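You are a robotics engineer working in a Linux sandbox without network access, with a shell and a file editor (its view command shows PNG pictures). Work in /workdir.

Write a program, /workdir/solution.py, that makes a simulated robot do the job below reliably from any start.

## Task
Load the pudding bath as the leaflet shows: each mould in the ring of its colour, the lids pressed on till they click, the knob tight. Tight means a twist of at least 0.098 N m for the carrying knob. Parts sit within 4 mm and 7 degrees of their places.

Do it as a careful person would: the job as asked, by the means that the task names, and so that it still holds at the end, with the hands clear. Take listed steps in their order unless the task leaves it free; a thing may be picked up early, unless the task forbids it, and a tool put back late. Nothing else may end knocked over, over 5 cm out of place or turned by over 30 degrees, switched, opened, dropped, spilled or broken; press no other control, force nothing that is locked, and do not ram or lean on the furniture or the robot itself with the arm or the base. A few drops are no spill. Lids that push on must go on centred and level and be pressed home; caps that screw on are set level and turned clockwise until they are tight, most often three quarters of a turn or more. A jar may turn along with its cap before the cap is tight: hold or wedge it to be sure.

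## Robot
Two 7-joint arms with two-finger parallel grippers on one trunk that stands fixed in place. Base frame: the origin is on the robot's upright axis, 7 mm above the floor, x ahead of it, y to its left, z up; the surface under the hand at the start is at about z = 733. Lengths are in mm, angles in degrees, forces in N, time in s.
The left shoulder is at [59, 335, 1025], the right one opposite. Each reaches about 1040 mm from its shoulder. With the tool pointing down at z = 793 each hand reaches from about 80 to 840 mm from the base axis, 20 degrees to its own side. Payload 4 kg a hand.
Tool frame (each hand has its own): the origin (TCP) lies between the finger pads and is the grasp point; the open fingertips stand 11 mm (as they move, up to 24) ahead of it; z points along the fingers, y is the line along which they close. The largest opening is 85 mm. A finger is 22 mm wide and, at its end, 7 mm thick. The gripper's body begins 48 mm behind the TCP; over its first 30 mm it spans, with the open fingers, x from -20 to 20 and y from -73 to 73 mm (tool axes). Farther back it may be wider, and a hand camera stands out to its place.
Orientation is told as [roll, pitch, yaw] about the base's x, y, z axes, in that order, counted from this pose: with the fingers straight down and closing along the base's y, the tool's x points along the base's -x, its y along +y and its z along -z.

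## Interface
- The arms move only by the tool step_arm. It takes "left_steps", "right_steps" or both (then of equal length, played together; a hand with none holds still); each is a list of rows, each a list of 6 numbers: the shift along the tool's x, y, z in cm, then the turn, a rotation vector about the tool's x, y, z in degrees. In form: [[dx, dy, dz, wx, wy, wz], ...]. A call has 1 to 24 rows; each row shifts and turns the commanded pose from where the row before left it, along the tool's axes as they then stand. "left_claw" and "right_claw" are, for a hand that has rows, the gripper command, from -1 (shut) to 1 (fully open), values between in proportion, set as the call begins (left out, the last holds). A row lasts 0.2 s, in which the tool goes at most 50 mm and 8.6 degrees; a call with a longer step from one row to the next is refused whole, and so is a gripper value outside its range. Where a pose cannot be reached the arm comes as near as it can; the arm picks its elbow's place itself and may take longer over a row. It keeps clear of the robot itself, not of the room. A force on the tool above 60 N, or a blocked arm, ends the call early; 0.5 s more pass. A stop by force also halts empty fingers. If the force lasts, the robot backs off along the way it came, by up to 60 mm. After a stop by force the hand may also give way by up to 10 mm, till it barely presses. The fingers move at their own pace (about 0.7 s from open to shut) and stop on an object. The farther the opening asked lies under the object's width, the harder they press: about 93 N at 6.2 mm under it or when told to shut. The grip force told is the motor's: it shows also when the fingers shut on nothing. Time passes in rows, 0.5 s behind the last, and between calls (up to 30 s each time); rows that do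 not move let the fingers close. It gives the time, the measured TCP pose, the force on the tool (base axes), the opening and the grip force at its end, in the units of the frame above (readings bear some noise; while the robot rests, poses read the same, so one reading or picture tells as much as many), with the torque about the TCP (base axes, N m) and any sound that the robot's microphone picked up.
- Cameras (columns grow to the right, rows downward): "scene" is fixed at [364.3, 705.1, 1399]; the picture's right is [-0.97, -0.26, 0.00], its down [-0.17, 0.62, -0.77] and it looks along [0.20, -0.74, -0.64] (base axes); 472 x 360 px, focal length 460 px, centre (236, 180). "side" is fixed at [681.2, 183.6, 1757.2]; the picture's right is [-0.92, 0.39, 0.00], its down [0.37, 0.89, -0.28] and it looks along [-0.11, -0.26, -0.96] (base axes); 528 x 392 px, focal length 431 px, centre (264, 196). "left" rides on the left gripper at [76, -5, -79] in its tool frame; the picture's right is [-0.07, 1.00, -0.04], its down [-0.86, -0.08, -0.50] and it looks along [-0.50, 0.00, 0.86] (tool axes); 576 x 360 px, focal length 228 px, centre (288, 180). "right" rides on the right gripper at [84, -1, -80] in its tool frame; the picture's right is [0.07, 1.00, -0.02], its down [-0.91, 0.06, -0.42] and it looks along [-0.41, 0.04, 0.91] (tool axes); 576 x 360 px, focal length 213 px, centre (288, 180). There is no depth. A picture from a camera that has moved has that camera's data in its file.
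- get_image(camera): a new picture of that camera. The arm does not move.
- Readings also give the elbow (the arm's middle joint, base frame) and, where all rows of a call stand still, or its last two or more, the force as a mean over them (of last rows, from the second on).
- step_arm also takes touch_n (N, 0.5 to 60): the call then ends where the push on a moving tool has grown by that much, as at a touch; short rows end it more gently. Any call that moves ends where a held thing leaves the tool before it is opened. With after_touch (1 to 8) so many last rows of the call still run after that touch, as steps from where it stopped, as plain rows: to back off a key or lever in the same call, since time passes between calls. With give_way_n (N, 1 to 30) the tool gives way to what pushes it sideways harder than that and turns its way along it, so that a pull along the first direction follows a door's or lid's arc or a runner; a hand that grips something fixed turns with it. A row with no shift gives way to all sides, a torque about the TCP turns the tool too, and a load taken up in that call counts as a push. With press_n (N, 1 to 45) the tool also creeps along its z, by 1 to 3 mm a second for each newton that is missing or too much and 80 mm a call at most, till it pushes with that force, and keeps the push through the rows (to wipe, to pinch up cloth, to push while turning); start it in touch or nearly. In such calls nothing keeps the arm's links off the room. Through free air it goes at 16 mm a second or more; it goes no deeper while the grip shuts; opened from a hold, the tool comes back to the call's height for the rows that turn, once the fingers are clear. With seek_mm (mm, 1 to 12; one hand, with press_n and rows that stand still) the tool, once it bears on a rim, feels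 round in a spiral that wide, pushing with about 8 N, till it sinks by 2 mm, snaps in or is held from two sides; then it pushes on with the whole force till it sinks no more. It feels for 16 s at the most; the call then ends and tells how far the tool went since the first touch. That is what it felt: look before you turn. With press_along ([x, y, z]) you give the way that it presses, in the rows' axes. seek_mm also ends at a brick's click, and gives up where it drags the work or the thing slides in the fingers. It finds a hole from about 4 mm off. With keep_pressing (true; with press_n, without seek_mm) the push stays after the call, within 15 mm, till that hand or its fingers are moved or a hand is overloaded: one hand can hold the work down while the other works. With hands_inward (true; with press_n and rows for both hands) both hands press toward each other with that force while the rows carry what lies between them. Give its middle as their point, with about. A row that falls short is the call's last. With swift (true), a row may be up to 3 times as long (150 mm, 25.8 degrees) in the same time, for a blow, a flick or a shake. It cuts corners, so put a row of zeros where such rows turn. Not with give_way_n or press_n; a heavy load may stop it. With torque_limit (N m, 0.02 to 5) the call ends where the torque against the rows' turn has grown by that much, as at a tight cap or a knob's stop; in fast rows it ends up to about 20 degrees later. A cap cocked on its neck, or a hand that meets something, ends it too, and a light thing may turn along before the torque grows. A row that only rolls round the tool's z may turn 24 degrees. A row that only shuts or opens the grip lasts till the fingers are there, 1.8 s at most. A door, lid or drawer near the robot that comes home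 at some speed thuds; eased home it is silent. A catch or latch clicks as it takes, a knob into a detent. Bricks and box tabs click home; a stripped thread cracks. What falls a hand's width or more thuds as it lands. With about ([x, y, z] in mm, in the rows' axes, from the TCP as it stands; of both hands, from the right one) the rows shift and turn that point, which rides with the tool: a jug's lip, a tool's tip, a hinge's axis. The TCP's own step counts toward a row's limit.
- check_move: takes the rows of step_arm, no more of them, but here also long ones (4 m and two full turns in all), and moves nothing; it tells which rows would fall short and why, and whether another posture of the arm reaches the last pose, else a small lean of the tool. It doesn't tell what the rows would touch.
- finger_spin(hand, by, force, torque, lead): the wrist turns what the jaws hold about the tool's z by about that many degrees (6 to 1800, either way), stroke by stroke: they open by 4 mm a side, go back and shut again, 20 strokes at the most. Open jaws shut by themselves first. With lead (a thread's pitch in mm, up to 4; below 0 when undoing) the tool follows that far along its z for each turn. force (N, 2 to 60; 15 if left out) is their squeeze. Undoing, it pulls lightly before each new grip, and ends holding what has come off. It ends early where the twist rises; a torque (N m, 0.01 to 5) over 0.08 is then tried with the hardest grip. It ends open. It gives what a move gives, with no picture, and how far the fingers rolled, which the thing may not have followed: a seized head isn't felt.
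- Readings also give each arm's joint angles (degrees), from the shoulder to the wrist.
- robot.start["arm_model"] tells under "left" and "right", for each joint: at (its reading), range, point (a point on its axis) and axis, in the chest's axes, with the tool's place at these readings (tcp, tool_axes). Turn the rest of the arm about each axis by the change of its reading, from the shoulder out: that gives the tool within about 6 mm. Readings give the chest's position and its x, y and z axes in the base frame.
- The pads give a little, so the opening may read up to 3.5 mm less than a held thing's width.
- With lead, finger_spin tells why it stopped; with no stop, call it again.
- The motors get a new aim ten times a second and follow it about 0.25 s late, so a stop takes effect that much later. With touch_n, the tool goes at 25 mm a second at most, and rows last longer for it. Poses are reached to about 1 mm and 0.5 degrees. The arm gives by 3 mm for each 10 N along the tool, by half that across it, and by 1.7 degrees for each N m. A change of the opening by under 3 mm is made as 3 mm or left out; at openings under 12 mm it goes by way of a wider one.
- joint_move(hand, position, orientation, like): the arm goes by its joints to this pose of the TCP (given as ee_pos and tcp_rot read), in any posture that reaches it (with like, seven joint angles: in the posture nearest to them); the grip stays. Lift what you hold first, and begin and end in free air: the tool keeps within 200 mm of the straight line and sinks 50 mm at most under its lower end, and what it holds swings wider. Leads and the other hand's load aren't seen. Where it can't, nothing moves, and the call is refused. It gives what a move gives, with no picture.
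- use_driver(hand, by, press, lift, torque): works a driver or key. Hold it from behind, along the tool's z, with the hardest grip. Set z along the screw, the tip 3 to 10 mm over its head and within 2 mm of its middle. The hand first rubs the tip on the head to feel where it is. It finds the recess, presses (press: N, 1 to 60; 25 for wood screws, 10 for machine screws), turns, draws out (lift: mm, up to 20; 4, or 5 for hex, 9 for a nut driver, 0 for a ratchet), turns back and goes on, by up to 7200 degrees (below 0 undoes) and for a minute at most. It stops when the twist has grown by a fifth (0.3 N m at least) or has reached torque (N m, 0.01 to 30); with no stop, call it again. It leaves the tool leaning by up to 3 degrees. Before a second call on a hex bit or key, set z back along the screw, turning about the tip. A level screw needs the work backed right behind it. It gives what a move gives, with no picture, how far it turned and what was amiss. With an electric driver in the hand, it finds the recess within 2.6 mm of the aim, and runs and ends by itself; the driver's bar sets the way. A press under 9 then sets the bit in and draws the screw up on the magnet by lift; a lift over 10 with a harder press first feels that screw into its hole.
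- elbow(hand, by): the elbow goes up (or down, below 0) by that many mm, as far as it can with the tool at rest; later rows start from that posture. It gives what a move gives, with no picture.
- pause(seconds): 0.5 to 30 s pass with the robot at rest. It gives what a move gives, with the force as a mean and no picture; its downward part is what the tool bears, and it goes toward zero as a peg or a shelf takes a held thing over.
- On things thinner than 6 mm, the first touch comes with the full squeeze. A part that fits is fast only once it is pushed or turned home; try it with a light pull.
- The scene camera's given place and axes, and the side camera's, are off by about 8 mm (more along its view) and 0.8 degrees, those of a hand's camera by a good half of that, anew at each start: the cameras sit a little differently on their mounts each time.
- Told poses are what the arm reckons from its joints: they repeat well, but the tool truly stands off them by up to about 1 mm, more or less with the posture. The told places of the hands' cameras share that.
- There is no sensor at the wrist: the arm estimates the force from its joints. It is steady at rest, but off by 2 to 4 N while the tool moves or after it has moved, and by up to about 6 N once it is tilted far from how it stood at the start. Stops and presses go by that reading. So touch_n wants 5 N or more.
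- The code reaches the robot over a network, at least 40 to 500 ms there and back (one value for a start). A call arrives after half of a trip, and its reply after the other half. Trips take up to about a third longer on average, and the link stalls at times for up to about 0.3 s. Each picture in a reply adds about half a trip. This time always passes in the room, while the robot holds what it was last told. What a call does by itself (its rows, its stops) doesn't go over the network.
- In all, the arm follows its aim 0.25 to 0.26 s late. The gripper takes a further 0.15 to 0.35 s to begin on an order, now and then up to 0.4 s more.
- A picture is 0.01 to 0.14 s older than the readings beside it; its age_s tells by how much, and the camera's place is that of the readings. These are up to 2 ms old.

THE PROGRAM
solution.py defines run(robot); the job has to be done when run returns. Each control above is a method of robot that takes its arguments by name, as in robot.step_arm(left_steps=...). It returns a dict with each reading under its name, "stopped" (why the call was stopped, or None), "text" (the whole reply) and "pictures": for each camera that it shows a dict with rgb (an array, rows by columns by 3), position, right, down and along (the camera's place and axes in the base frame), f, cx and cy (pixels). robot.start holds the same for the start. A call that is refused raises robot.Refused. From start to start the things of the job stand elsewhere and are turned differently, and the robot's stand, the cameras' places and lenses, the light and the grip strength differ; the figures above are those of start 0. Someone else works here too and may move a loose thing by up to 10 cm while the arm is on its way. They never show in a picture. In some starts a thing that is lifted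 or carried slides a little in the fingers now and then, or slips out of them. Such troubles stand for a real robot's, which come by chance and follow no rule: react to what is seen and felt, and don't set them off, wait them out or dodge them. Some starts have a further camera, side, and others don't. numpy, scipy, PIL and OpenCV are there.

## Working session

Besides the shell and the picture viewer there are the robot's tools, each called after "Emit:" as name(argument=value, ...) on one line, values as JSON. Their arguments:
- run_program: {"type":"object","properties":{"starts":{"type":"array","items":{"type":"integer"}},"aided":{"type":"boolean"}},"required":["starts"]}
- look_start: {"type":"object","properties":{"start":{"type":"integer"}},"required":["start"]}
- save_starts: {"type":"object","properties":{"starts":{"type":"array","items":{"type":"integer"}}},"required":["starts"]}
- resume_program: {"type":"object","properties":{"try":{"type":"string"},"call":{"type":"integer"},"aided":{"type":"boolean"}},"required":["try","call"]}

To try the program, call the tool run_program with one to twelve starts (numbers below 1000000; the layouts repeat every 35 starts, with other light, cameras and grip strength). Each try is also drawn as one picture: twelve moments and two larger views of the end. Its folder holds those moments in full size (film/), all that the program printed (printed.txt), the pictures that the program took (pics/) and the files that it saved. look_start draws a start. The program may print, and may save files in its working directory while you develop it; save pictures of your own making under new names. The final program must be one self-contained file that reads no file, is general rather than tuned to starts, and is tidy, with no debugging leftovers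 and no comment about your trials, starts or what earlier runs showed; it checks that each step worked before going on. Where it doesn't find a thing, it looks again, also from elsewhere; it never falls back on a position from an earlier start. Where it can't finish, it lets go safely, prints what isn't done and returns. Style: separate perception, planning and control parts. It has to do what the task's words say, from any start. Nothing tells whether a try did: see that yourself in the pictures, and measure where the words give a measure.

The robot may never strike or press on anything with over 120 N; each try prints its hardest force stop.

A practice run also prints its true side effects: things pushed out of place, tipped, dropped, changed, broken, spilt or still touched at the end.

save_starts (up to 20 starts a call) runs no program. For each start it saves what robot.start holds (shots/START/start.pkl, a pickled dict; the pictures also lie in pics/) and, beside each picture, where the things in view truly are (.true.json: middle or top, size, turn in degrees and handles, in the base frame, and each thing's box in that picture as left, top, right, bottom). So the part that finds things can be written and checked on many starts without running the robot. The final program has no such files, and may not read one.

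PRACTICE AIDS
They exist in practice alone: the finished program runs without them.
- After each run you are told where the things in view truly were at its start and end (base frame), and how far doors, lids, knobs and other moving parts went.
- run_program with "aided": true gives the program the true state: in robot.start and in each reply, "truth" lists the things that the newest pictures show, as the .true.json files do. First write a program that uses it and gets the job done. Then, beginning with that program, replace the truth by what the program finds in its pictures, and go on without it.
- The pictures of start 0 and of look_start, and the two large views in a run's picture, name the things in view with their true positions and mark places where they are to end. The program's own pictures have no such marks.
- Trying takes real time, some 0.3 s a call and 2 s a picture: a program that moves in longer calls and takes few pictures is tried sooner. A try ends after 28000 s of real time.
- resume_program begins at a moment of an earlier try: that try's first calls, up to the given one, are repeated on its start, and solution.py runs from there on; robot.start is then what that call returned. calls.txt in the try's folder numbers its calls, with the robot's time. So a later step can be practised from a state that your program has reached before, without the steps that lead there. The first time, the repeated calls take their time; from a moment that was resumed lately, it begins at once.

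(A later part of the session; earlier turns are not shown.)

View /workdir/dev/a.png

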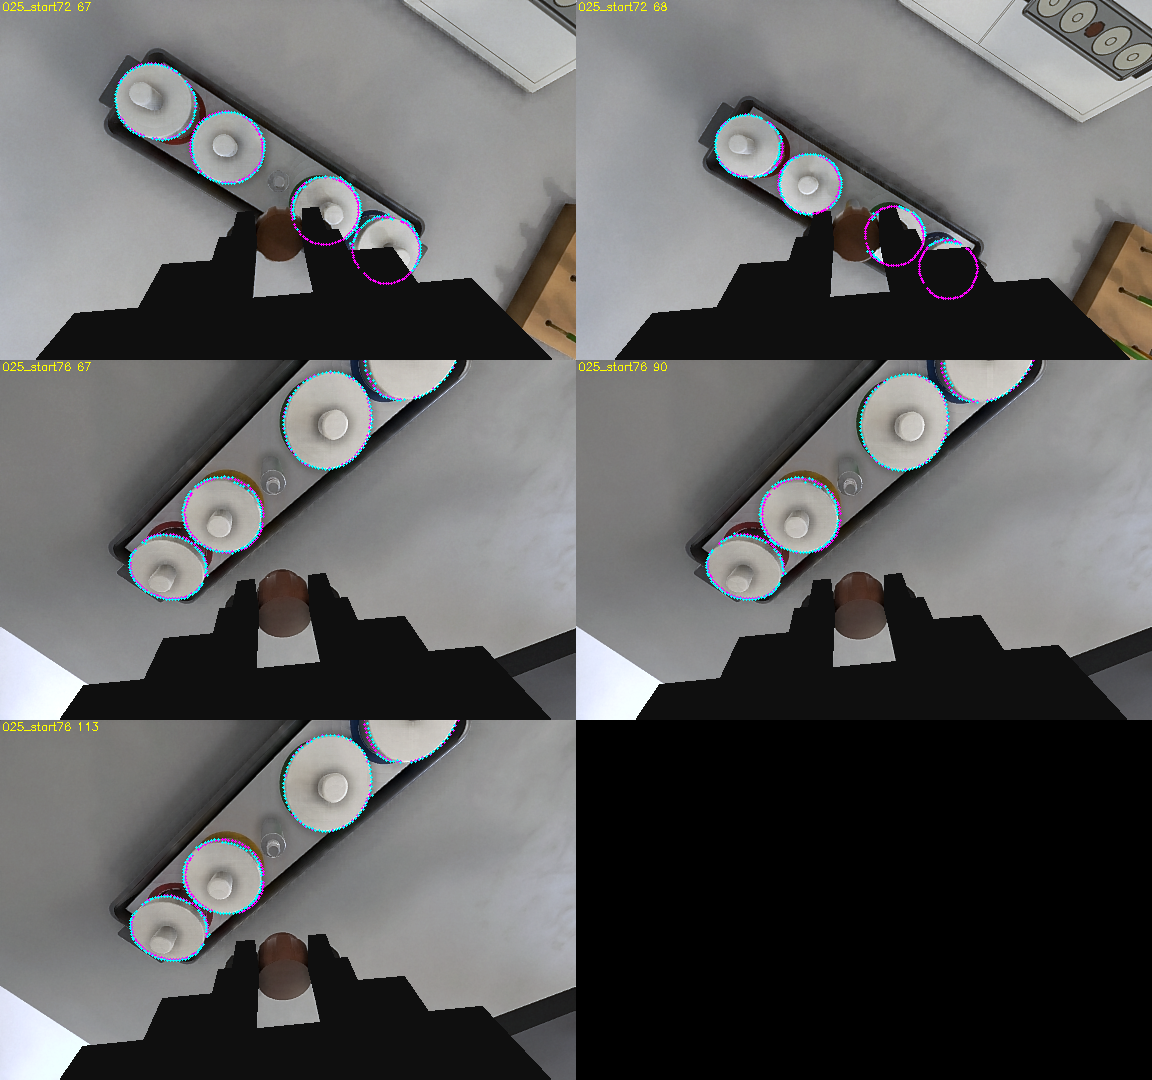

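```bash
cd /workdir/dev && wc -l p*.py && cat p5_job.py
```

```text
  217 p1_common.py
  676 p2_perception.py
  333 p3_planning.py
  289 p4_control.py
  341 p5_job.py
 1856 total
# ======================================================================================
# Job
# ======================================================================================

TRIES = 8
TIGHT = 0.23  # N m; well over what is asked, since the arm only estimates it, but too little to turn the pan
HARDEST_PRESS = 48.0
SQUARE = 2.0  # how far a ring may be off its place in the pan


class Job:
    """The leaflet's steps. Each one raises Trouble unless it has seen, felt or heard that it worked."""

    def __init__(self, robot):
        self.link, self.scene = Link(robot), Scene()
        self.hands = {name: Hand(self.link, name, self.scene) for name in SIDE}
        self.hands["left"].other, self.hands["right"].other = self.hands["right"], self.hands["left"]
        self.surveys = 0
        self.finished = set()  # the lids that have clicked, the knob once tight, the rack once square

    # ---- Looking

    def ready(self, name):
        """That hand, with its camera calibrated and the scene's heights as it sees them."""
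        hand, scene = self.hands[name], self.scene
        if hand.twisted:
            hand.park()
        if not hand.eye.calibrated:
            views = [hand.look(pose) for pose in calibration_viewpoints(name, scene.rack, hand.pose.heading)]
            rack = calibrate(hand.eye, scene.rack, views, scene.things(), sized=hand.other.eye.calibrated)
            scene.level(hand.eye.table)
            scene.move(scene.rack, rack)
            scene.rack.scale = rack.scale
        scene.level(hand.eye.table)
        return hand

    def nearer_hand(self, thing):
        return self.ready(min(SIDE, key=lambda name: apart(shoulder(name), thing.foot)))

    def measure(self, thing, view):
        """Notes where the view shows the thing. Returns how far that is from where it was expected."""
        things = self.scene.things()
        seen = (measure_pan if thing.kind == "pan" else measure)(thing, view, things)
        if seen is None:
            if not any(other.on is thing for other in things):
                self.scene.lose(thing)
            raise Trouble(f"the {thing.name} is not where it should be")
        off = apart(seen.foot, thing.foot)
        self.scene.move(thing, seen)
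        return off

    def look_at_bath(self):
        """Measures the pan, and the rack if that is in it."""
        pan, rack = self.scene.pan, self.scene.rack
        hand = self.nearer_hand(rack)
        view = hand.look(overview(hand.hand, pan))
        self.measure(pan, view)
        if rack.on is pan:
            self.measure(rack, view)

    def find_bath(self, views):
        """Finds the empty rack and the pan. A rack that has been in the hand may lie askew, and hide the pan."""
        scene, rack = self.scene, find_rack(views, self.scene.table)
        true_views = [view for view in views if view.eye.calibrated]
        if true_views:
            guesses = [replace(guess, scale=scene.scale) for guess in (rack, scene.rack) if guess]
            rack = next(filter(None, (fit_rack(guess, true_views, scene.table) for guess in guesses)), None)
        if rack is None:
            raise Trouble("the rack is not to be seen")
        scene.rack = rack
        if not true_views:
            self.nearer_hand(rack)
        if not scene.rack_on_rim:
            scene.pan = find_pan(views, scene.table, scene.scale) or scene.pan
        if scene.pan is None:
            raise Trouble("the pan is not to be seen")

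    def inspect(self, part, point):
        """Looks for a missing part about that point, from several sides. Returns whether it is there."""
        scene = self.scene
        for _ in range(2):
            hand = self.ready(min(SIDE, key=lambda name: abs(apart(shoulder(name), point) - 580)))
            views = [hand.look(pose) for pose in inspection_viewpoints(hand.hand, np.append(point[:2], scene.table + 30))]
            found = find_fallen(part.moved(point - part.middle), views, scene.table, scene.things(), Grid.about(point, 130.0), 0.62)
            if not found:
                break
            if apart(found[0].middle, point) < 45:
                scene.regain(part, found[0])
                return True
            point = found[0].middle
        return False

    def survey(self):
        """Looks over the whole bench with both hands and finds what is on it."""
        scene = self.scene
        views = [hand.look(pose) for name, hand in self.hands.items()
                 for pose in survey_viewpoints(name, scene.table, self.surveys)]
        self.surveys += 1
        if not (scene.rack and scene.rack.on):
            self.find_bath(views)
        if not scene.rack_on_rim:
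            self.look_at_bath()
        scene.take_stock(views)
        for part in list(scene.missing):
            guesses = find_fallen(part, views, scene.table, scene.things(), Grid(cell=3.0), 0.5)
            points = [guess.middle for guess in guesses if scene.clutter.distance_of(guess.middle) > 0]
            any(self.inspect(part, point) for point in [*points[:3], part.middle])
        if not scene.missing:
            scene.clutter = Clutter(views, scene.table, scene.things())

    # ---- Handling

    def approach(self, part, goals):
        """Brings the best hand over the part, following the part if it has been moved.

        Returns the plan for the first of the goals that can be reached, and that goal.
        """
        scene = self.scene
        for _ in range(TRIES):
            plan, goal = first_transfer(scene, part, goals)
            hand = self.ready(plan.hand)
            hand.hover(part, plan.pick_heading, plan.tilt)
            view, expected = hand.look(), part.foot
            if part.on or part is scene.rack:
                shifts = {part: self.measure(part, view)}
            else:
                shifts = scene.refresh(view, expected)
            if part not in shifts:
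                shifts = scene.refresh(hand.look(viewpoint(plan.hand, expected, plan.pick_heading, 20.0, 280.0, 0.0)), expected)
                if part not in shifts:
                    scene.lose(part)
                    break
                if shifts[part] < 8:
                    hand.hover(part, plan.pick_heading, plan.tilt)
            if shifts[part] < 8 and max(shifts.values()) < 20:
                return plan, goal
        raise Trouble(f"the {part.name} is not where it was")

    def pick(self, part, goals):
        """Takes the part for the first of the goals that can be reached. Returns the hand, its plan and that goal."""
        plan, goal = self.approach(part, goals)
        hand = self.hands[plan.hand]
        hand.take(part, grasp_pose(part, plan.pick_heading, plan.tilt), width_of(part))
        return hand, plan, goal

    def fetch(self, name, base):
        """Takes such a part with a hand that can set it on the base, by way of the table's middle if need be."""
        scene = self.scene
        if not scene.loose(name):
            raise Trouble(f"no {name} is to be seen")
        part = min(scene.loose(name), key=lambda part: apart(part.foot, base.foot))
        for _ in range(2):
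            hand, plan, goal = self.pick(part, [seated(part, base), *free_spots(scene, part)])
            if goal.on:
                return hand, plan
            hand.set_down(goal, plan.place_heading)
            hand.leave(goal)
        raise Trouble(f"no hand can bring the {part.name} to its place")

    def bring(self, name, base, slack):
        """Fetches such a part and sets it on the base, where it may stop `slack` short of its seat."""
        scene = self.scene
        hand, plan = self.fetch(name, base)
        part = hand.load

        def look_at_seat():
            seat = np.append(seated(part, base).foot[:2], scene.rack.at(MOULD_TOP * UP)[2])
            return hand.look_down_on(seat, plan.place_heading, plan.tilt)

        for _ in range(3):
            self.measure(base, look_at_seat())
            if hand.set_down(seated(part, base), plan.place_heading) < slack:
                break
        else:
            raise Trouble(f"the {part.name} does not go onto the {base.name}")
        hand.leave(seated(part, base))
        if not any(sits(part, look(), scene.things()) for look in (hand.look, look_at_seat)):
            scene.lose(part)
            raise Trouble(f"the {part.name} does not sit on the {base.name}")
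        return part

    def stand_up(self, part):
        """Brings a part that is astray to stand on the table; one that lies upside down takes more than one turn."""
        for _ in range(3):
            plan = plan_righting(self.scene, part)
            hand = self.ready(plan.hand)
            hand.go(plan.pick.shifted(55 * UP), plan.width + 16)
            hand.take(part, plan.pick, plan.width)
            hand.lay_down(plan.place)
            if not self.inspect(part, part.middle):
                break
            if not part.astray:
                return
        raise Trouble(f"the {part.name} did not come to stand")

    def nudge(self, lid, shift):
        """Takes a closed mould by its lid and draws it, with its end of the rack, along that shift."""
        place = lid.moved(shift)
        name, pose = plan_reach(self.scene, lid, lambda *angles: grasp_pose(lid, *angles), width_of(lid) + HOLDS["lid"].margin)
        hand = self.ready(name)
        hand.hover(lid, pose.heading, pose.tilt)
        hand.take(lid, pose, width_of(lid))
        for _ in range(2):
            hand.follow([hand.pose.shifted((place.foot - lid.foot) * [1, 1, 0])])
        hand.leave(place.moved(-shift))

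    # ---- Steps

    def seat_rack(self):
        """Sets the rack into the pan, with the red ring on the left if a hand can turn it so."""
        scene, rack, pan = self.scene, self.scene.rack, self.scene.pan
        for _ in range(2):
            goals = [replace(seated(rack, pan), axes=turned((pan.yaw % 180 - turn) * UP)) for turn in (180, 0)]
            if rack.on and (rack.yaw < 0 or not plan_transfer(scene, rack, goals[0])):
                break
            hand, plan, goal = self.pick(rack, goals)
            if not any(hand.set_down(goal, plan.place_heading) < 8 for _ in range(3)):
                raise Trouble("the rack does not go into the pan")
            hand.leave(goal)
        for name in SIDE:
            self.ready(name)
        self.look_at_bath()

    def seat_mould(self, colour):
        self.bring(f"{colour} mould", self.scene.rack, 5.0)

    def close_mould(self, mould):
        """Lays a lid on the mould, where it centres itself, and presses it till it clicks."""
        scene, clicks = self.scene, self.link.clicks()

        def clicked():
            return self.link.clicks() > clicks

        lid = scene.borne(mould, "lid") or self.bring("lid", mould, 9.0)
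        name, pose = plan_reach(scene, lid, lambda *angles: poke_pose(lid.at(LID_TOP * UP), *angles), 0.0)
        hand = self.ready(name)
        for _ in range(2):
            hand.go(pose.shifted(14 * UP), 0.0)
            if hand.descend(pose.tcp, (8, -8)):
                hand.press(HARDEST_PRESS, clicked)
            hand.follow([pose.shifted(20 * UP)], pace=0.4)
            if clicked():
                self.finished.add(lid)
                return
        scene.lose(lid)
        raise Trouble(f"the lid of the {mould.name} did not click")

    def set_knob(self):
        self.bring("knob", self.scene.rack, 2.0)

    def tighten_knob(self):
        """Runs the knob down stroke by stroke in a light grip, then twists it tight in a firm one."""
        scene = self.scene
        knob = scene.borne(scene.rack, "knob")
        name, tilt, first, last = plan_strokes(knob)
        hand, width = self.ready(name), width_of(knob)
        seat, middle = scene.rack.at(POST_TOP * UP)[2], (first + last) / 2
        hand.hover(knob, middle, tilt)
        self.measure(knob, hand.look())
        hand.close_on(knob, grasp_pose(knob, middle, tilt), width)
        knob.foot = np.append(scene.pan.foot[:2], knob.foot[2])
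        tight = False
        for _ in range(int(2.5 * 360 * THREAD_LENGTH / THREAD_PITCH / (first - last))):
            hand.regrip(knob, first, width - 3)
            pace = 0.7 if knob.foot[2] > seat + 3 * THREAD_PITCH else 0.15
            stopped = hand.swing(knob, last, THREAD_PITCH * (first - last) / 360, pace=pace, torque_limit=TIGHT)
            knob.foot[2] = max(knob.foot[2] - THREAD_PITCH * (first - hand.pose.heading) / 360, seat)
            if stopped or knob.foot[2] <= seat:
                hand.regrip(knob, middle, 0.0)
                tight = hand.wring(TIGHT, 14)
                if tight:
                    break
        hand.let_go(knob)
        seen, _ = fit(knob, [hand.look()], ANY_WAY[[2]], reaches=(6.0, 3.0, 1.5))
        if not tight or seen.foot[2] > seat + 4:
            raise Trouble("the knob has not come down tight")
        self.finished.add(knob)

    def square_rack(self):
        """Checks the loaded bath, and draws the rack back to the pan's middle where the knob has turned it."""
        scene, rack, pan = self.scene, self.scene.rack, self.scene.pan
        for _ in range(6):
            self.look_at_bath()
            ideal = seated(rack, pan).moved(0.0, 180 * np.round(wrap(rack.yaw - pan.yaw) / 180) * UP)
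            shifts = {colour: (ideal.at([x, 0, 0]) - rack.at([x, 0, 0])) * [1, 1, 0] for colour, x in RING_AT.items()}
            colour = max(shifts, key=lambda colour: np.linalg.norm(shifts[colour]))
            if np.linalg.norm(shifts[colour]) < SQUARE:
                self.finished.add(rack)
                return
            self.nudge(scene.borne(scene.borne(rack, f"{colour} mould"), "lid"), shifts[colour])
        raise Trouble("the rack is not square in the pan")

    # ---- The whole

    def steps_left(self):
        """The steps that are not done, in the leaflet's order, each as (words, action)."""
        scene, rack = self.scene, self.scene.rack
        moulds, knob = {colour: scene.borne(rack, f"{colour} mould") for colour in RING_AT}, scene.borne(rack, "knob")
        steps = [("rack into the pan", self.seat_rack, rack and rack.on),
                 *((f"{colour} mould into its ring", partial(self.seat_mould, colour), mould) for colour, mould in moulds.items()),
                 *((f"lid onto the {colour} mould", partial(self.close_mould, mould), scene.borne(mould, "lid") in self.finished)
                   for colour, mould in moulds.items()),
                 ("knob onto the post", self.set_knob, knob),
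                 ("knob tight", self.tighten_knob, knob in self.finished),
                 ("rack square in the pan", self.square_rack, rack in self.finished)]
        return [(words, action) for words, action, done in steps if not done]

    def get_bearings(self):
        """Frees the hands, looks round anew and stands up what has fallen."""
        for hand in self.hands.values():
            hand.free()
        self.survey()
        for part in sorted(self.scene.loose(), key=lambda part: -part.top):
            if part.astray:
                self.stand_up(part)

    def withdraw(self):
        for action, hand in itertools.product((Hand.free, Hand.park), self.hands.values()):
            try:
                action(hand)
            except Trouble as trouble:
                print(f"Mishap: {trouble}.")

    def run(self):
        mishaps, in_doubt = Counter(), True
        while (steps := self.steps_left()) and mishaps[steps[0][0]] < TRIES:
            words, action = steps[0]
            try:
                (self.get_bearings if in_doubt else action)()
                in_doubt = False
            except Trouble as trouble:
                print(f"Mishap: {trouble}.")
                mishaps[words] += 1
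                in_doubt = True
        self.withdraw()
        steps = self.steps_left()
        print("Not done: " + "; ".join(words for words, _ in steps) + "." if steps else "The pudding bath is loaded.")


def run(robot):
    Job(robot).run()
```

```bash
cd /workdir/dev && cat p1_common.py p4_control.py
```

```text
"""Load the pudding bath: rack into the pan, moulds into their rings, lids on, knob tight.

Lengths are in mm and angles in degrees, in the robot's base frame. The parts of this file:
  model       the shapes of the kit and of the hand
  perception  finds and measures the things in the pictures of the hand cameras
  planning    chooses hands, grasps, viewpoints and ways
  control     moves the arms and reads what they feel and hear
  job         the leaflet's steps, each of them checked
"""
import itertools
from collections import Counter
from dataclasses import dataclass, field, replace
from functools import partial
from typing import NamedTuple

import cv2
import numpy as np
from scipy.optimize import least_squares
from scipy.spatial.transform import Rotation

# ======================================================================================
# Model
# ======================================================================================

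SIDE = {"left": 1, "right": -1}
UP = np.array([0.0, 0.0, 1.0])
USUAL_TABLE = 740.0
BENCH = ((260.0, -600.0), (960.0, 520.0))  # corners of the area in which things are sought
BENCH_MIDDLE = (560.0, -80.0)

# The kit at its nominal size. All parts are larger or smaller by one factor, which is measured.
RING_AT = {"red": -118.7, "yellow": -50.3, "green": 50.3, "blue": 118.7}
RING_RADIUS = 30.4
PLATE_TOP = 26.8
POST_RADIUS, POST_TOP, STUD_TOP = 8.0, 86.0, 97.6
PAN_FLOOR, PAN_TOP = 6.0, 40.0
MOULD_RADIUS, MOULD_TOP, MOULD_SEAT = 26.0, 50.0, 7.0
LID_RADIUS, LID_DECK, STEM_RADIUS, LID_TOP, LID_SEAT = 29.5, 9.0, 8.0, 26.0, 43.5
KNOB_RADIUS, KNOB_COLLAR, KNOB_TOP = 15.5, 8.0, 27.7
THREAD_LENGTH, THREAD_PITCH = 8.0, 1.25

# Round parts as stacks of cones: (bottom, top, radius at the bottom, radius at the top).
CONES = {
    "pan": [],
    "rack": [(PLATE_TOP, POST_TOP, POST_RADIUS, POST_RADIUS), (POST_TOP, STUD_TOP, 4.0, 4.0)],
    "mould": [(0.0, MOULD_TOP, 20.0, MOULD_RADIUS)],
    "lid": [(0.0, LID_DECK, LID_RADIUS, LID_RADIUS), (LID_DECK, LID_TOP, STEM_RADIUS, STEM_RADIUS)],
    "knob": [(KNOB_COLLAR, KNOB_TOP, KNOB_RADIUS, KNOB_RADIUS), (0.0, KNOB_COLLAR, 11.7, 11.7)],
}
# Long parts as boxes: (half length, half width, top).
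BOXES = {"pan": [(162.5, 47.2, PAN_TOP), (177.0, 26.0, PAN_TOP)], "rack": [(152.0, 36.3, PLATE_TOP)]}


class Trouble(Exception):
    """A step did not go as it should."""


def wrap(angle):
    return (angle + 180.0) % 360.0 - 180.0


def toward(angle):
    """The level unit vector (or vectors) at that bearing."""
    angle = np.radians(angle)
    return np.stack([np.cos(angle), np.sin(angle), np.zeros_like(angle)], axis=-1)


def bearing(vector):
    return float(np.degrees(np.arctan2(vector[1], vector[0])))


def apart(a, b):
    """The distance between two points as seen from above."""
    return float(np.hypot(a[0] - b[0], a[1] - b[1]))


def turned(rotation_vector):
    return cv2.Rodrigues(np.radians(np.asarray(rotation_vector, float)))[0]


def circle(radius, z, count=72):
    return radius * toward(np.arange(count) * 360.0 / count) + z * UP


@dataclass(eq=False)
class Thing:
    """A part of the kit. Its foot is the middle of its underside; `on` is the part that bears it."""
    kind: str
    foot: np.ndarray
    scale: float
    axes: np.ndarray = field(default_factory=lambda: np.eye(3))
    colour: str = ""
    on: "Thing" = None
    astray: bool = False  # it has fallen, and is not known to stand upright on the table

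    @property
    def name(self):
        return f"{self.colour} {self.kind}".strip()

    @property
    def yaw(self):
        return bearing(self.axes[:, 0])

    @property
    def lean(self):
        return float(np.degrees(np.arccos(np.clip(self.axes[2, 2], -1, 1))))

    @property
    def middle(self):
        return self.at(max((top for _, top, _, _ in CONES[self.kind]), default=PAN_TOP) / 2 * UP)

    @property
    def bottom(self):
        middles, radii = self.discs()
        return float((middles[:, 2] - radii * np.sin(np.radians(self.lean))).min())

    @property
    def top(self):
        return max(top for _, top in columns(self.foot, self))

    def slant(self, heading):
        """How far its top leans away from that bearing."""
        return float(np.degrees(np.arctan2(-self.axes[:, 2] @ toward(heading), self.axes[2, 2])))

    def discs(self):
        """Its round solids cut into slices: their middles and radii."""
        slices = np.reshape([cut for z0, z1, r0, r1 in CONES[self.kind]
                             for cut in np.linspace((z0, r0), (z1, r1), int((z1 - z0) / 6) + 2)], (-1, 2))
        return self.at(slices[:, :1] * UP), slices[:, 1] * self.scale

    def at(self, points):
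        """Where points given in the part's own nominal measures lie."""
        return self.foot + self.scale * np.asarray(points, float) @ self.axes.T

    def moved(self, shift, turn=(0.0, 0.0, 0.0)):
        return replace(self, foot=self.foot + shift, axes=turned(turn) @ self.axes)

    def tipped(self, lean, way):
        """The part with its middle where it is and its top leaning toward that bearing."""
        tipped = replace(self, axes=turned(lean * toward(way + 90)))
        return tipped.moved(self.middle - tipped.middle)


def seated(part, base):
    """The part as it is to be set on its base."""
    height = {"rack": PAN_FLOOR, "mould": MOULD_SEAT, "lid": LID_SEAT, "knob": POST_TOP + THREAD_LENGTH}[part.kind]
    return replace(part, foot=base.at([RING_AT.get(part.colour, 0.0), 0.0, height]), axes=base.axes, on=base)


def columns(points, thing):
    """For each solid of a thing: how far beside it the points lie, and the height of its top."""
    if thing.astray:
        for middle, radius in zip(*thing.discs()):
            yield np.linalg.norm((points - middle)[..., :2], axis=-1) - radius, middle[2] + radius * np.sin(np.radians(thing.lean))
        return
    x, y, _ = np.moveaxis((points - thing.foot) @ turned(thing.yaw * UP), -1, 0)
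    for _, top, *radii in CONES[thing.kind]:
        yield np.hypot(x, y) - max(radii) * thing.scale, thing.foot[2] + top * thing.scale
    for length, width, top in np.reshape(BOXES.get(thing.kind, []), (-1, 3)) * thing.scale:
        yield np.maximum(np.abs(x) - length, np.abs(y) - width), thing.foot[2] + top


def clearance(points, things):
    """The least distance from the points (the last axis but one) to any of the things."""
    least = np.full(points.shape[:-2], 100.0)
    for thing in things:
        for beside, top in columns(points, thing):
            over = points[..., 2] - top
            distance = np.where((beside > 0) & (over > 0), np.hypot(beside, over), np.maximum(beside, over))
            least = np.minimum(least, distance.min(axis=-1))
    return least


class Pose(NamedTuple):
    """A hand whose jaws close level. Its camera stands out toward the heading; the fingers lean that way by tilt."""
    tcp: np.ndarray
    heading: float
    tilt: float

    @property
    def axes(self):
        return turned(self.heading * UP) @ np.diag([1.0, -1.0, -1.0]) @ turned([0.0, self.tilt, 0.0])

    def shifted(self, shift):
        return self._replace(tcp=self.tcp + shift)

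    def at_height(self, z):
        return self.shifted((z - self.tcp[2]) * UP)

    def blend(self, other, share):
        return Pose(*(a + share * (b - a) for a, b in zip(self, other)))


def shoulder(hand):
    return np.array([59.0, 335.0 * SIDE[hand], 1024.5])


def outward(hand, point):
    """The bearing from the hand's shoulder to the point."""
    return bearing(np.asarray(point)[:2] - shoulder(hand)[:2])


def fingertip(gap):
    """How far the fingertips stand ahead of the TCP at this opening."""
    return 11.0 + 0.95 * (np.sqrt(57.15 ** 2 - (gap / 2 - 5.2) ** 2) - 43.3)


def finger_boxes(gap):
    """The fingers and their links as boxes in the tool frame, each as its spans in x, y and z."""
    tip, inner = fingertip(gap), gap / 2
    one_side = [(11, inner, inner + 8, tip - 20, tip),
                (11, inner, inner + 14, tip - 38, tip - 20),
                (15, inner, inner + 31, tip - 58, tip - 38),
                (20, 0, max(inner + 31, 60), -95, tip - 58)]
    return [((-x, x), (sign * y0, sign * y1), (z0, z1)) for x, y0, y1, z0, z1 in one_side for sign in (1, -1)]


# ======================================================================================
# Control
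# ======================================================================================

STILL = [0.0] * 6
ROW_SHIFT, ROW_TURN, CALL_ROWS = 42.0, 8.0, 20
EASY_POSTURE = [0.0, 20.0, 0.0, 110.0, 0.0, 50.0, 0.0]
TOUCH = 6.0


class Link:
    """The robot's calls; keeps the newest readings and all the sounds heard."""

    def __init__(self, robot):
        self.robot, self.readings, self.sounds = robot, dict(robot.start), []

    def call(self, name, **arguments):
        try:
            reply = getattr(self.robot, name)(**arguments)
        except self.robot.Refused as refusal:
            raise Trouble(f"the robot refused a call ({refusal})") from refusal
        self.readings.update(reply)
        self.sounds += [line for line in reply["text"].splitlines() if line.startswith("heard")]
        return reply

    def clicks(self):
        return sum("snap" in sound or "click" in sound for sound in self.sounds)


class Arm:
    """One arm with its gripper."""

    def __init__(self, link, hand):
        self.link, self.hand = link, hand
        self._heading = outward(hand, self.tcp) - SIDE[hand] * self._reading("joint angles")[6]

    def _reading(self, name):
        return np.array(self.link.readings[f"{self.hand}_{name}"], float)

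    @property
    def tcp(self):
        return self._reading("ee_pos")

    @property
    def axes(self):
        return Rotation.from_euler("xyz", self._reading("tcp_rot"), degrees=True).as_matrix() @ np.diag([-1.0, 1.0, -1.0])

    @property
    def pose(self):
        """The present pose, with the heading counted on through all the turns that the wrist has made."""
        camera_side = self.axes[:, 0]
        heading = self._heading + wrap(bearing(camera_side) - self._heading)
        return Pose(self.tcp, heading, float(np.degrees(np.arcsin(camera_side[2]))))

    @property
    def twisted(self):
        """Whether the shoulder or the wrist has swung through to its other side, where it has little room left."""
        joints = self._reading("joint angles")
        return max(abs(joints[0]), abs(joints[4])) > 110

    @property
    def gap(self):
        return float(np.clip(self._reading("finger_gap"), 0.0, 85.0))

    @property
    def force(self):
        return self._reading("ft_force")

    @property
    def twist(self):
        """The torque on the tool about the upright axis; it grows against a clockwise turn."""
        return float(self._reading("moment")[2])

    def grips(self, width):
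        """Whether the fingers press on something about that wide."""
        return self._reading("grasp_force") > 3.0 and -4.5 < self.gap - width < 3.0

    def picture(self):
        return self.link.call("get_image", camera=self.hand)["pictures"][self.hand]

    def _send(self, rows, gap=None, **options):
        """Plays the rows. Returns whether they were cut short. A torque limit holds over all the calls that they take."""
        if gap is not None:
            options[f"{self.hand}_claw"] = float(np.clip(gap / 42.5 - 1, -1, 1))
        most_twist = self.twist + options.get("torque_limit", np.inf)
        for part in np.array_split(np.array(rows, float), -(-len(rows) // CALL_ROWS)):
            stopped = self.link.call("step_arm", **{f"{self.hand}_steps": part.tolist()}, **options)["stopped"]
            self._heading = self.pose.heading
            if stopped or self.twist > most_twist:
                return True
        return False

    def untwist(self):
        """Takes an easy posture with the tool where it is."""
        self.link.call("joint_move", hand=self.hand, position=self.tcp.tolist(),
                       orientation=self._reading("tcp_rot").tolist(), like=EASY_POSTURE)

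    def follow(self, poses, gap=None, pace=1.0, **options):
        """Goes through the poses, easing in and out. Returns whether it was stopped on the way."""
        way = [self.pose, *poses]
        spans = [max(np.linalg.norm(b.tcp - a.tcp) / ROW_SHIFT, np.hypot(b.heading - a.heading, b.tilt - a.tilt) / ROW_TURN)
                 for a, b in zip(way, way[1:])]
        marks = np.cumsum([0.0, *spans]) / pace + 1e-6 * np.arange(len(way))
        speeds = [1.0] if marks[-1] < 0.3 else [0.5, *[1.0] * int(marks[-1]), 0.5]
        tcp, axes, rows = self.tcp, self.axes, []
        for place in np.interp(np.cumsum(speeds) / sum(speeds) * marks[-1], marks, np.arange(len(way))):
            leg = min(int(place), len(way) - 2)
            pose = way[leg].blend(way[leg + 1], place - leg)
            turn = Rotation.from_matrix(axes.T @ pose.axes).as_rotvec(degrees=True)
            turn *= min(1.0, 8.5 / (np.linalg.norm(turn) + 1e-9))
            rows.append([*(pose.tcp - tcp) @ axes / 10, *turn])
            tcp, axes = pose.tcp, axes @ turned(turn)
        return self._send(rows + [STILL], gap, **options)

    def shift(self, shift, turn=0.0):
        """One short step from the commanded pose, along the base's axes and about the upright one."""
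        return self._send([[*np.asarray(shift) @ self.axes / 10, *turn * UP @ self.axes], STILL, STILL])

    def set_gap(self, gap):
        self._send([STILL, STILL], gap)

    def descend(self, tcp, stages):
        """Feels its way down, taking out its error at each of these heights over tcp. Returns whether it met something.

        A touch counts once it is felt twice running, as the joints' friction can feign one.
        """
        return any(all(self.follow([self.pose._replace(tcp=tcp + height * UP)], pace=0.08, touch_n=TOUCH) for _ in range(2))
                   for height in stages)

    def press(self, most, done):
        """Pushes straight down, harder step by step, until done() or the force `most`; then lets up."""
        rest, gone, home = self.force, np.zeros(3), False
        while not home and (self.force - rest)[2] < most and gone[2] > -most:
            home = done()
            sideways = (self.force - rest) * [1, 1, 0]
            step = np.clip(0.2 * sideways, -1.0, 1.0) - 3.0 * UP
            gone += step
            if self.shift(step):
                return
        self.shift(-gone)


class Hand(Arm):
    """An arm with its camera and its load, moving about the scene."""

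    def __init__(self, link, hand, scene):
        super().__init__(link, hand)
        self.scene, self.eye, self.other = scene, Eye(), None
        self.load = self._width = self._lie = self._source = None

    def _send(self, rows, gap=None, **options):
        stopped = super()._send(rows, gap, **options)
        if self.load:
            load, (foot, axes) = self.load, self._lie
            load.foot, load.axes = self.tcp + self.axes @ foot, self.axes @ axes
            if not self.grips(self._width):
                self.load = None
                self.scene.lose(load)
                raise Trouble(f"the {load.name} slipped out of the fingers")
        return stopped

    def _note_lie(self, seen):
        self._lie = (seen.foot - self.tcp) @ self.axes, self.axes.T @ seen.axes
        self.scene.move(self.load, replace(seen, on=self))

    def _travel(self, pose, gap):
        way = route(self.scene, self.hand, self.pose, pose, self.gap if gap is None else gap, self.load)
        if self.follow(way, gap, pace=0.6 if self.load else 1.0) or np.linalg.norm(self.tcp - pose.tcp) > 12:
            raise Trouble(f"the {self.hand} hand was stopped on its way")

    def park(self):
        rest = rest_pose(self.hand, self.scene.table)
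        if apart(self.tcp, rest.tcp) > 20:
            self._travel(rest, NARROW)
        if self.twisted:
            self.untwist()

    def go(self, pose, gap=None):
        self.other.park()
        self._travel(pose, gap)

    def look(self, pose=None):
        """A view from that pose, or from where the hand is."""
        if pose:
            self.go(pose, None if self.load else NARROW)
        picture = self.picture()
        return View(self.eye, picture, self.tcp, self.axes, self.gap)

    def look_down_on(self, point, heading, tilt):
        hanging = HOLDS[self.load.kind].lowest * self.load.scale if self.load else 0.0
        return self.look(close_viewpoint(self.scene, self.hand, point, heading, tilt, self.gap, hanging))

    def hover(self, part, heading, tilt):
        """Opens the fingers over the part, clear of anything that may have been put next to it."""
        pose, gap = grasp_pose(part, heading, tilt), width_of(part) + HOLDS[part.kind].margin
        self.go(pose.at_height(max(part.top, self.scene.table + MOULD_TOP * part.scale) + 14 + fingertip(gap)), gap)

    def close_on(self, part, pose, width):
        """Comes down round the part from over it and shuts the fingers on it."""
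        if self.descend(pose.tcp, (self.tcp[2] - pose.tcp[2] - 8, 6, 0)):
            self.shift(2.5 * UP)
            if self.tcp[2] > pose.tcp[2] + 5:
                raise Trouble(f"the fingers met something over the {part.name}")
        self.set_gap(width - HOLDS[part.kind].squeeze)
        if not self.grips(width):
            self.set_gap(width + 10)
            raise Trouble(f"the fingers did not get hold of the {part.name}")

    def take(self, part, pose, width):
        self.close_on(part, pose, width)
        self.load, self._width, self._source = part, width, self.pose
        across = self.axes[:, 1]
        squared = part.moved(0.0, np.degrees(part.axes[:, 2] @ across) * np.cross(across, part.axes[:, 2]))
        self._note_lie(squared.moved(across * ((self.tcp - part.foot) @ across)))

    def watch_load(self):
        """Looks whether the load has slid in the fingers, and notes how it lies now."""
        load = self.load
        seen = measure_held(load, self.look(), self.axes) or load
        if load.kind == "rack" or apart(seen.foot, load.foot) > 4 or seen.lean > 2.5:
            self._note_lie(seen)
        elif abs(seen.foot[2] - load.foot[2]) > 2.5:
            self._note_lie(load.moved((seen.foot - load.foot) * UP))

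    def set_down(self, goal, heading):
        """Lowers the load to its goal until it bears. Returns how far over the goal it stopped."""
        over = (HOLDS[goal.kind].entry * goal.scale if goal.on else 0.0) + 6.0
        self.go(setting_pose(self.pose, self.load, goal, heading).shifted((over + 13) * UP))
        self.watch_load()
        self.follow([setting_pose(self.pose, self.load, goal, heading).shifted((over + 8) * UP)])
        if not self.descend(self.tcp + goal.foot - self.load.foot, (over + 3, over - 2, -8)):
            raise Trouble(f"the {goal.name} found nothing to rest on")
        return self.load.foot[2] - goal.foot[2]

    def let_go(self, part):
        """Opens the fingers and lifts them clear of the part."""
        self.load = None
        self.set_gap(self.gap + 10)
        self.follow([self.pose.at_height(part.top + 14 + fingertip(0.0))], pace=0.4)

    def leave(self, place):
        """Lets go of the load, which stands at that place."""
        part = self.load
        self.scene.move(part, place)
        self.let_go(part)

    def lay_down(self, pose):
        """Lowers the load toward that pose until it bears, and leaves it to settle as it will."""
        part = self.load
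        self.go(pose.shifted(30 * UP))
        self.descend(pose.tcp, (15, -25))
        self.let_go(part)
        self.scene.lose(part)

    def free(self):
        """Puts back what the hand carries, or lets go of what it has hold of, and lifts the fingers clear."""
        if self.load:
            self.lay_down(self._source)
        elif self.grips(self.gap):
            self.set_gap(self.gap + NARROW)
        heights = np.arange(self.tcp[2] + 20, self.scene.table + 200, 20)
        if len(heights):
            self.follow([drawn_in(self.hand, self.pose.at_height(z)) for z in heights], pace=0.4)

    def swing(self, knob, heading, sink=0.0, **options):
        """Goes round the knob's axis to that heading, sinking by so much. Returns whether it was stopped."""
        start = self.pose
        shares = np.linspace(0, 1, int(abs(heading - start.heading) / 15) + 2)[1:]
        return self.follow([grasp_pose(knob, start.heading + share * (heading - start.heading), start.tilt)
                            .shifted(-share * sink * UP) for share in shares], **options)

    def regrip(self, knob, heading, gap):
        self.set_gap(width_of(knob) + 10)
        self.swing(knob, heading)
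        self.set_gap(gap)

    def wring(self, twist, most):
        """Turns clockwise by single degrees, `most` at the most, and lets go.

        Returns whether the torque both rose by that twist and fell by it again.
        """
        felt = [self.twist] * 3
        while np.mean(felt[-3:]) < felt[0] + twist and len(felt) < most + 3:
            self.shift(np.zeros(3), -1.0)
            felt.append(self.twist)
        self.set_gap(self.gap + 10)
        return np.mean(felt[-3:]) >= felt[0] + twist and felt[-1] >= self.twist + twist
```

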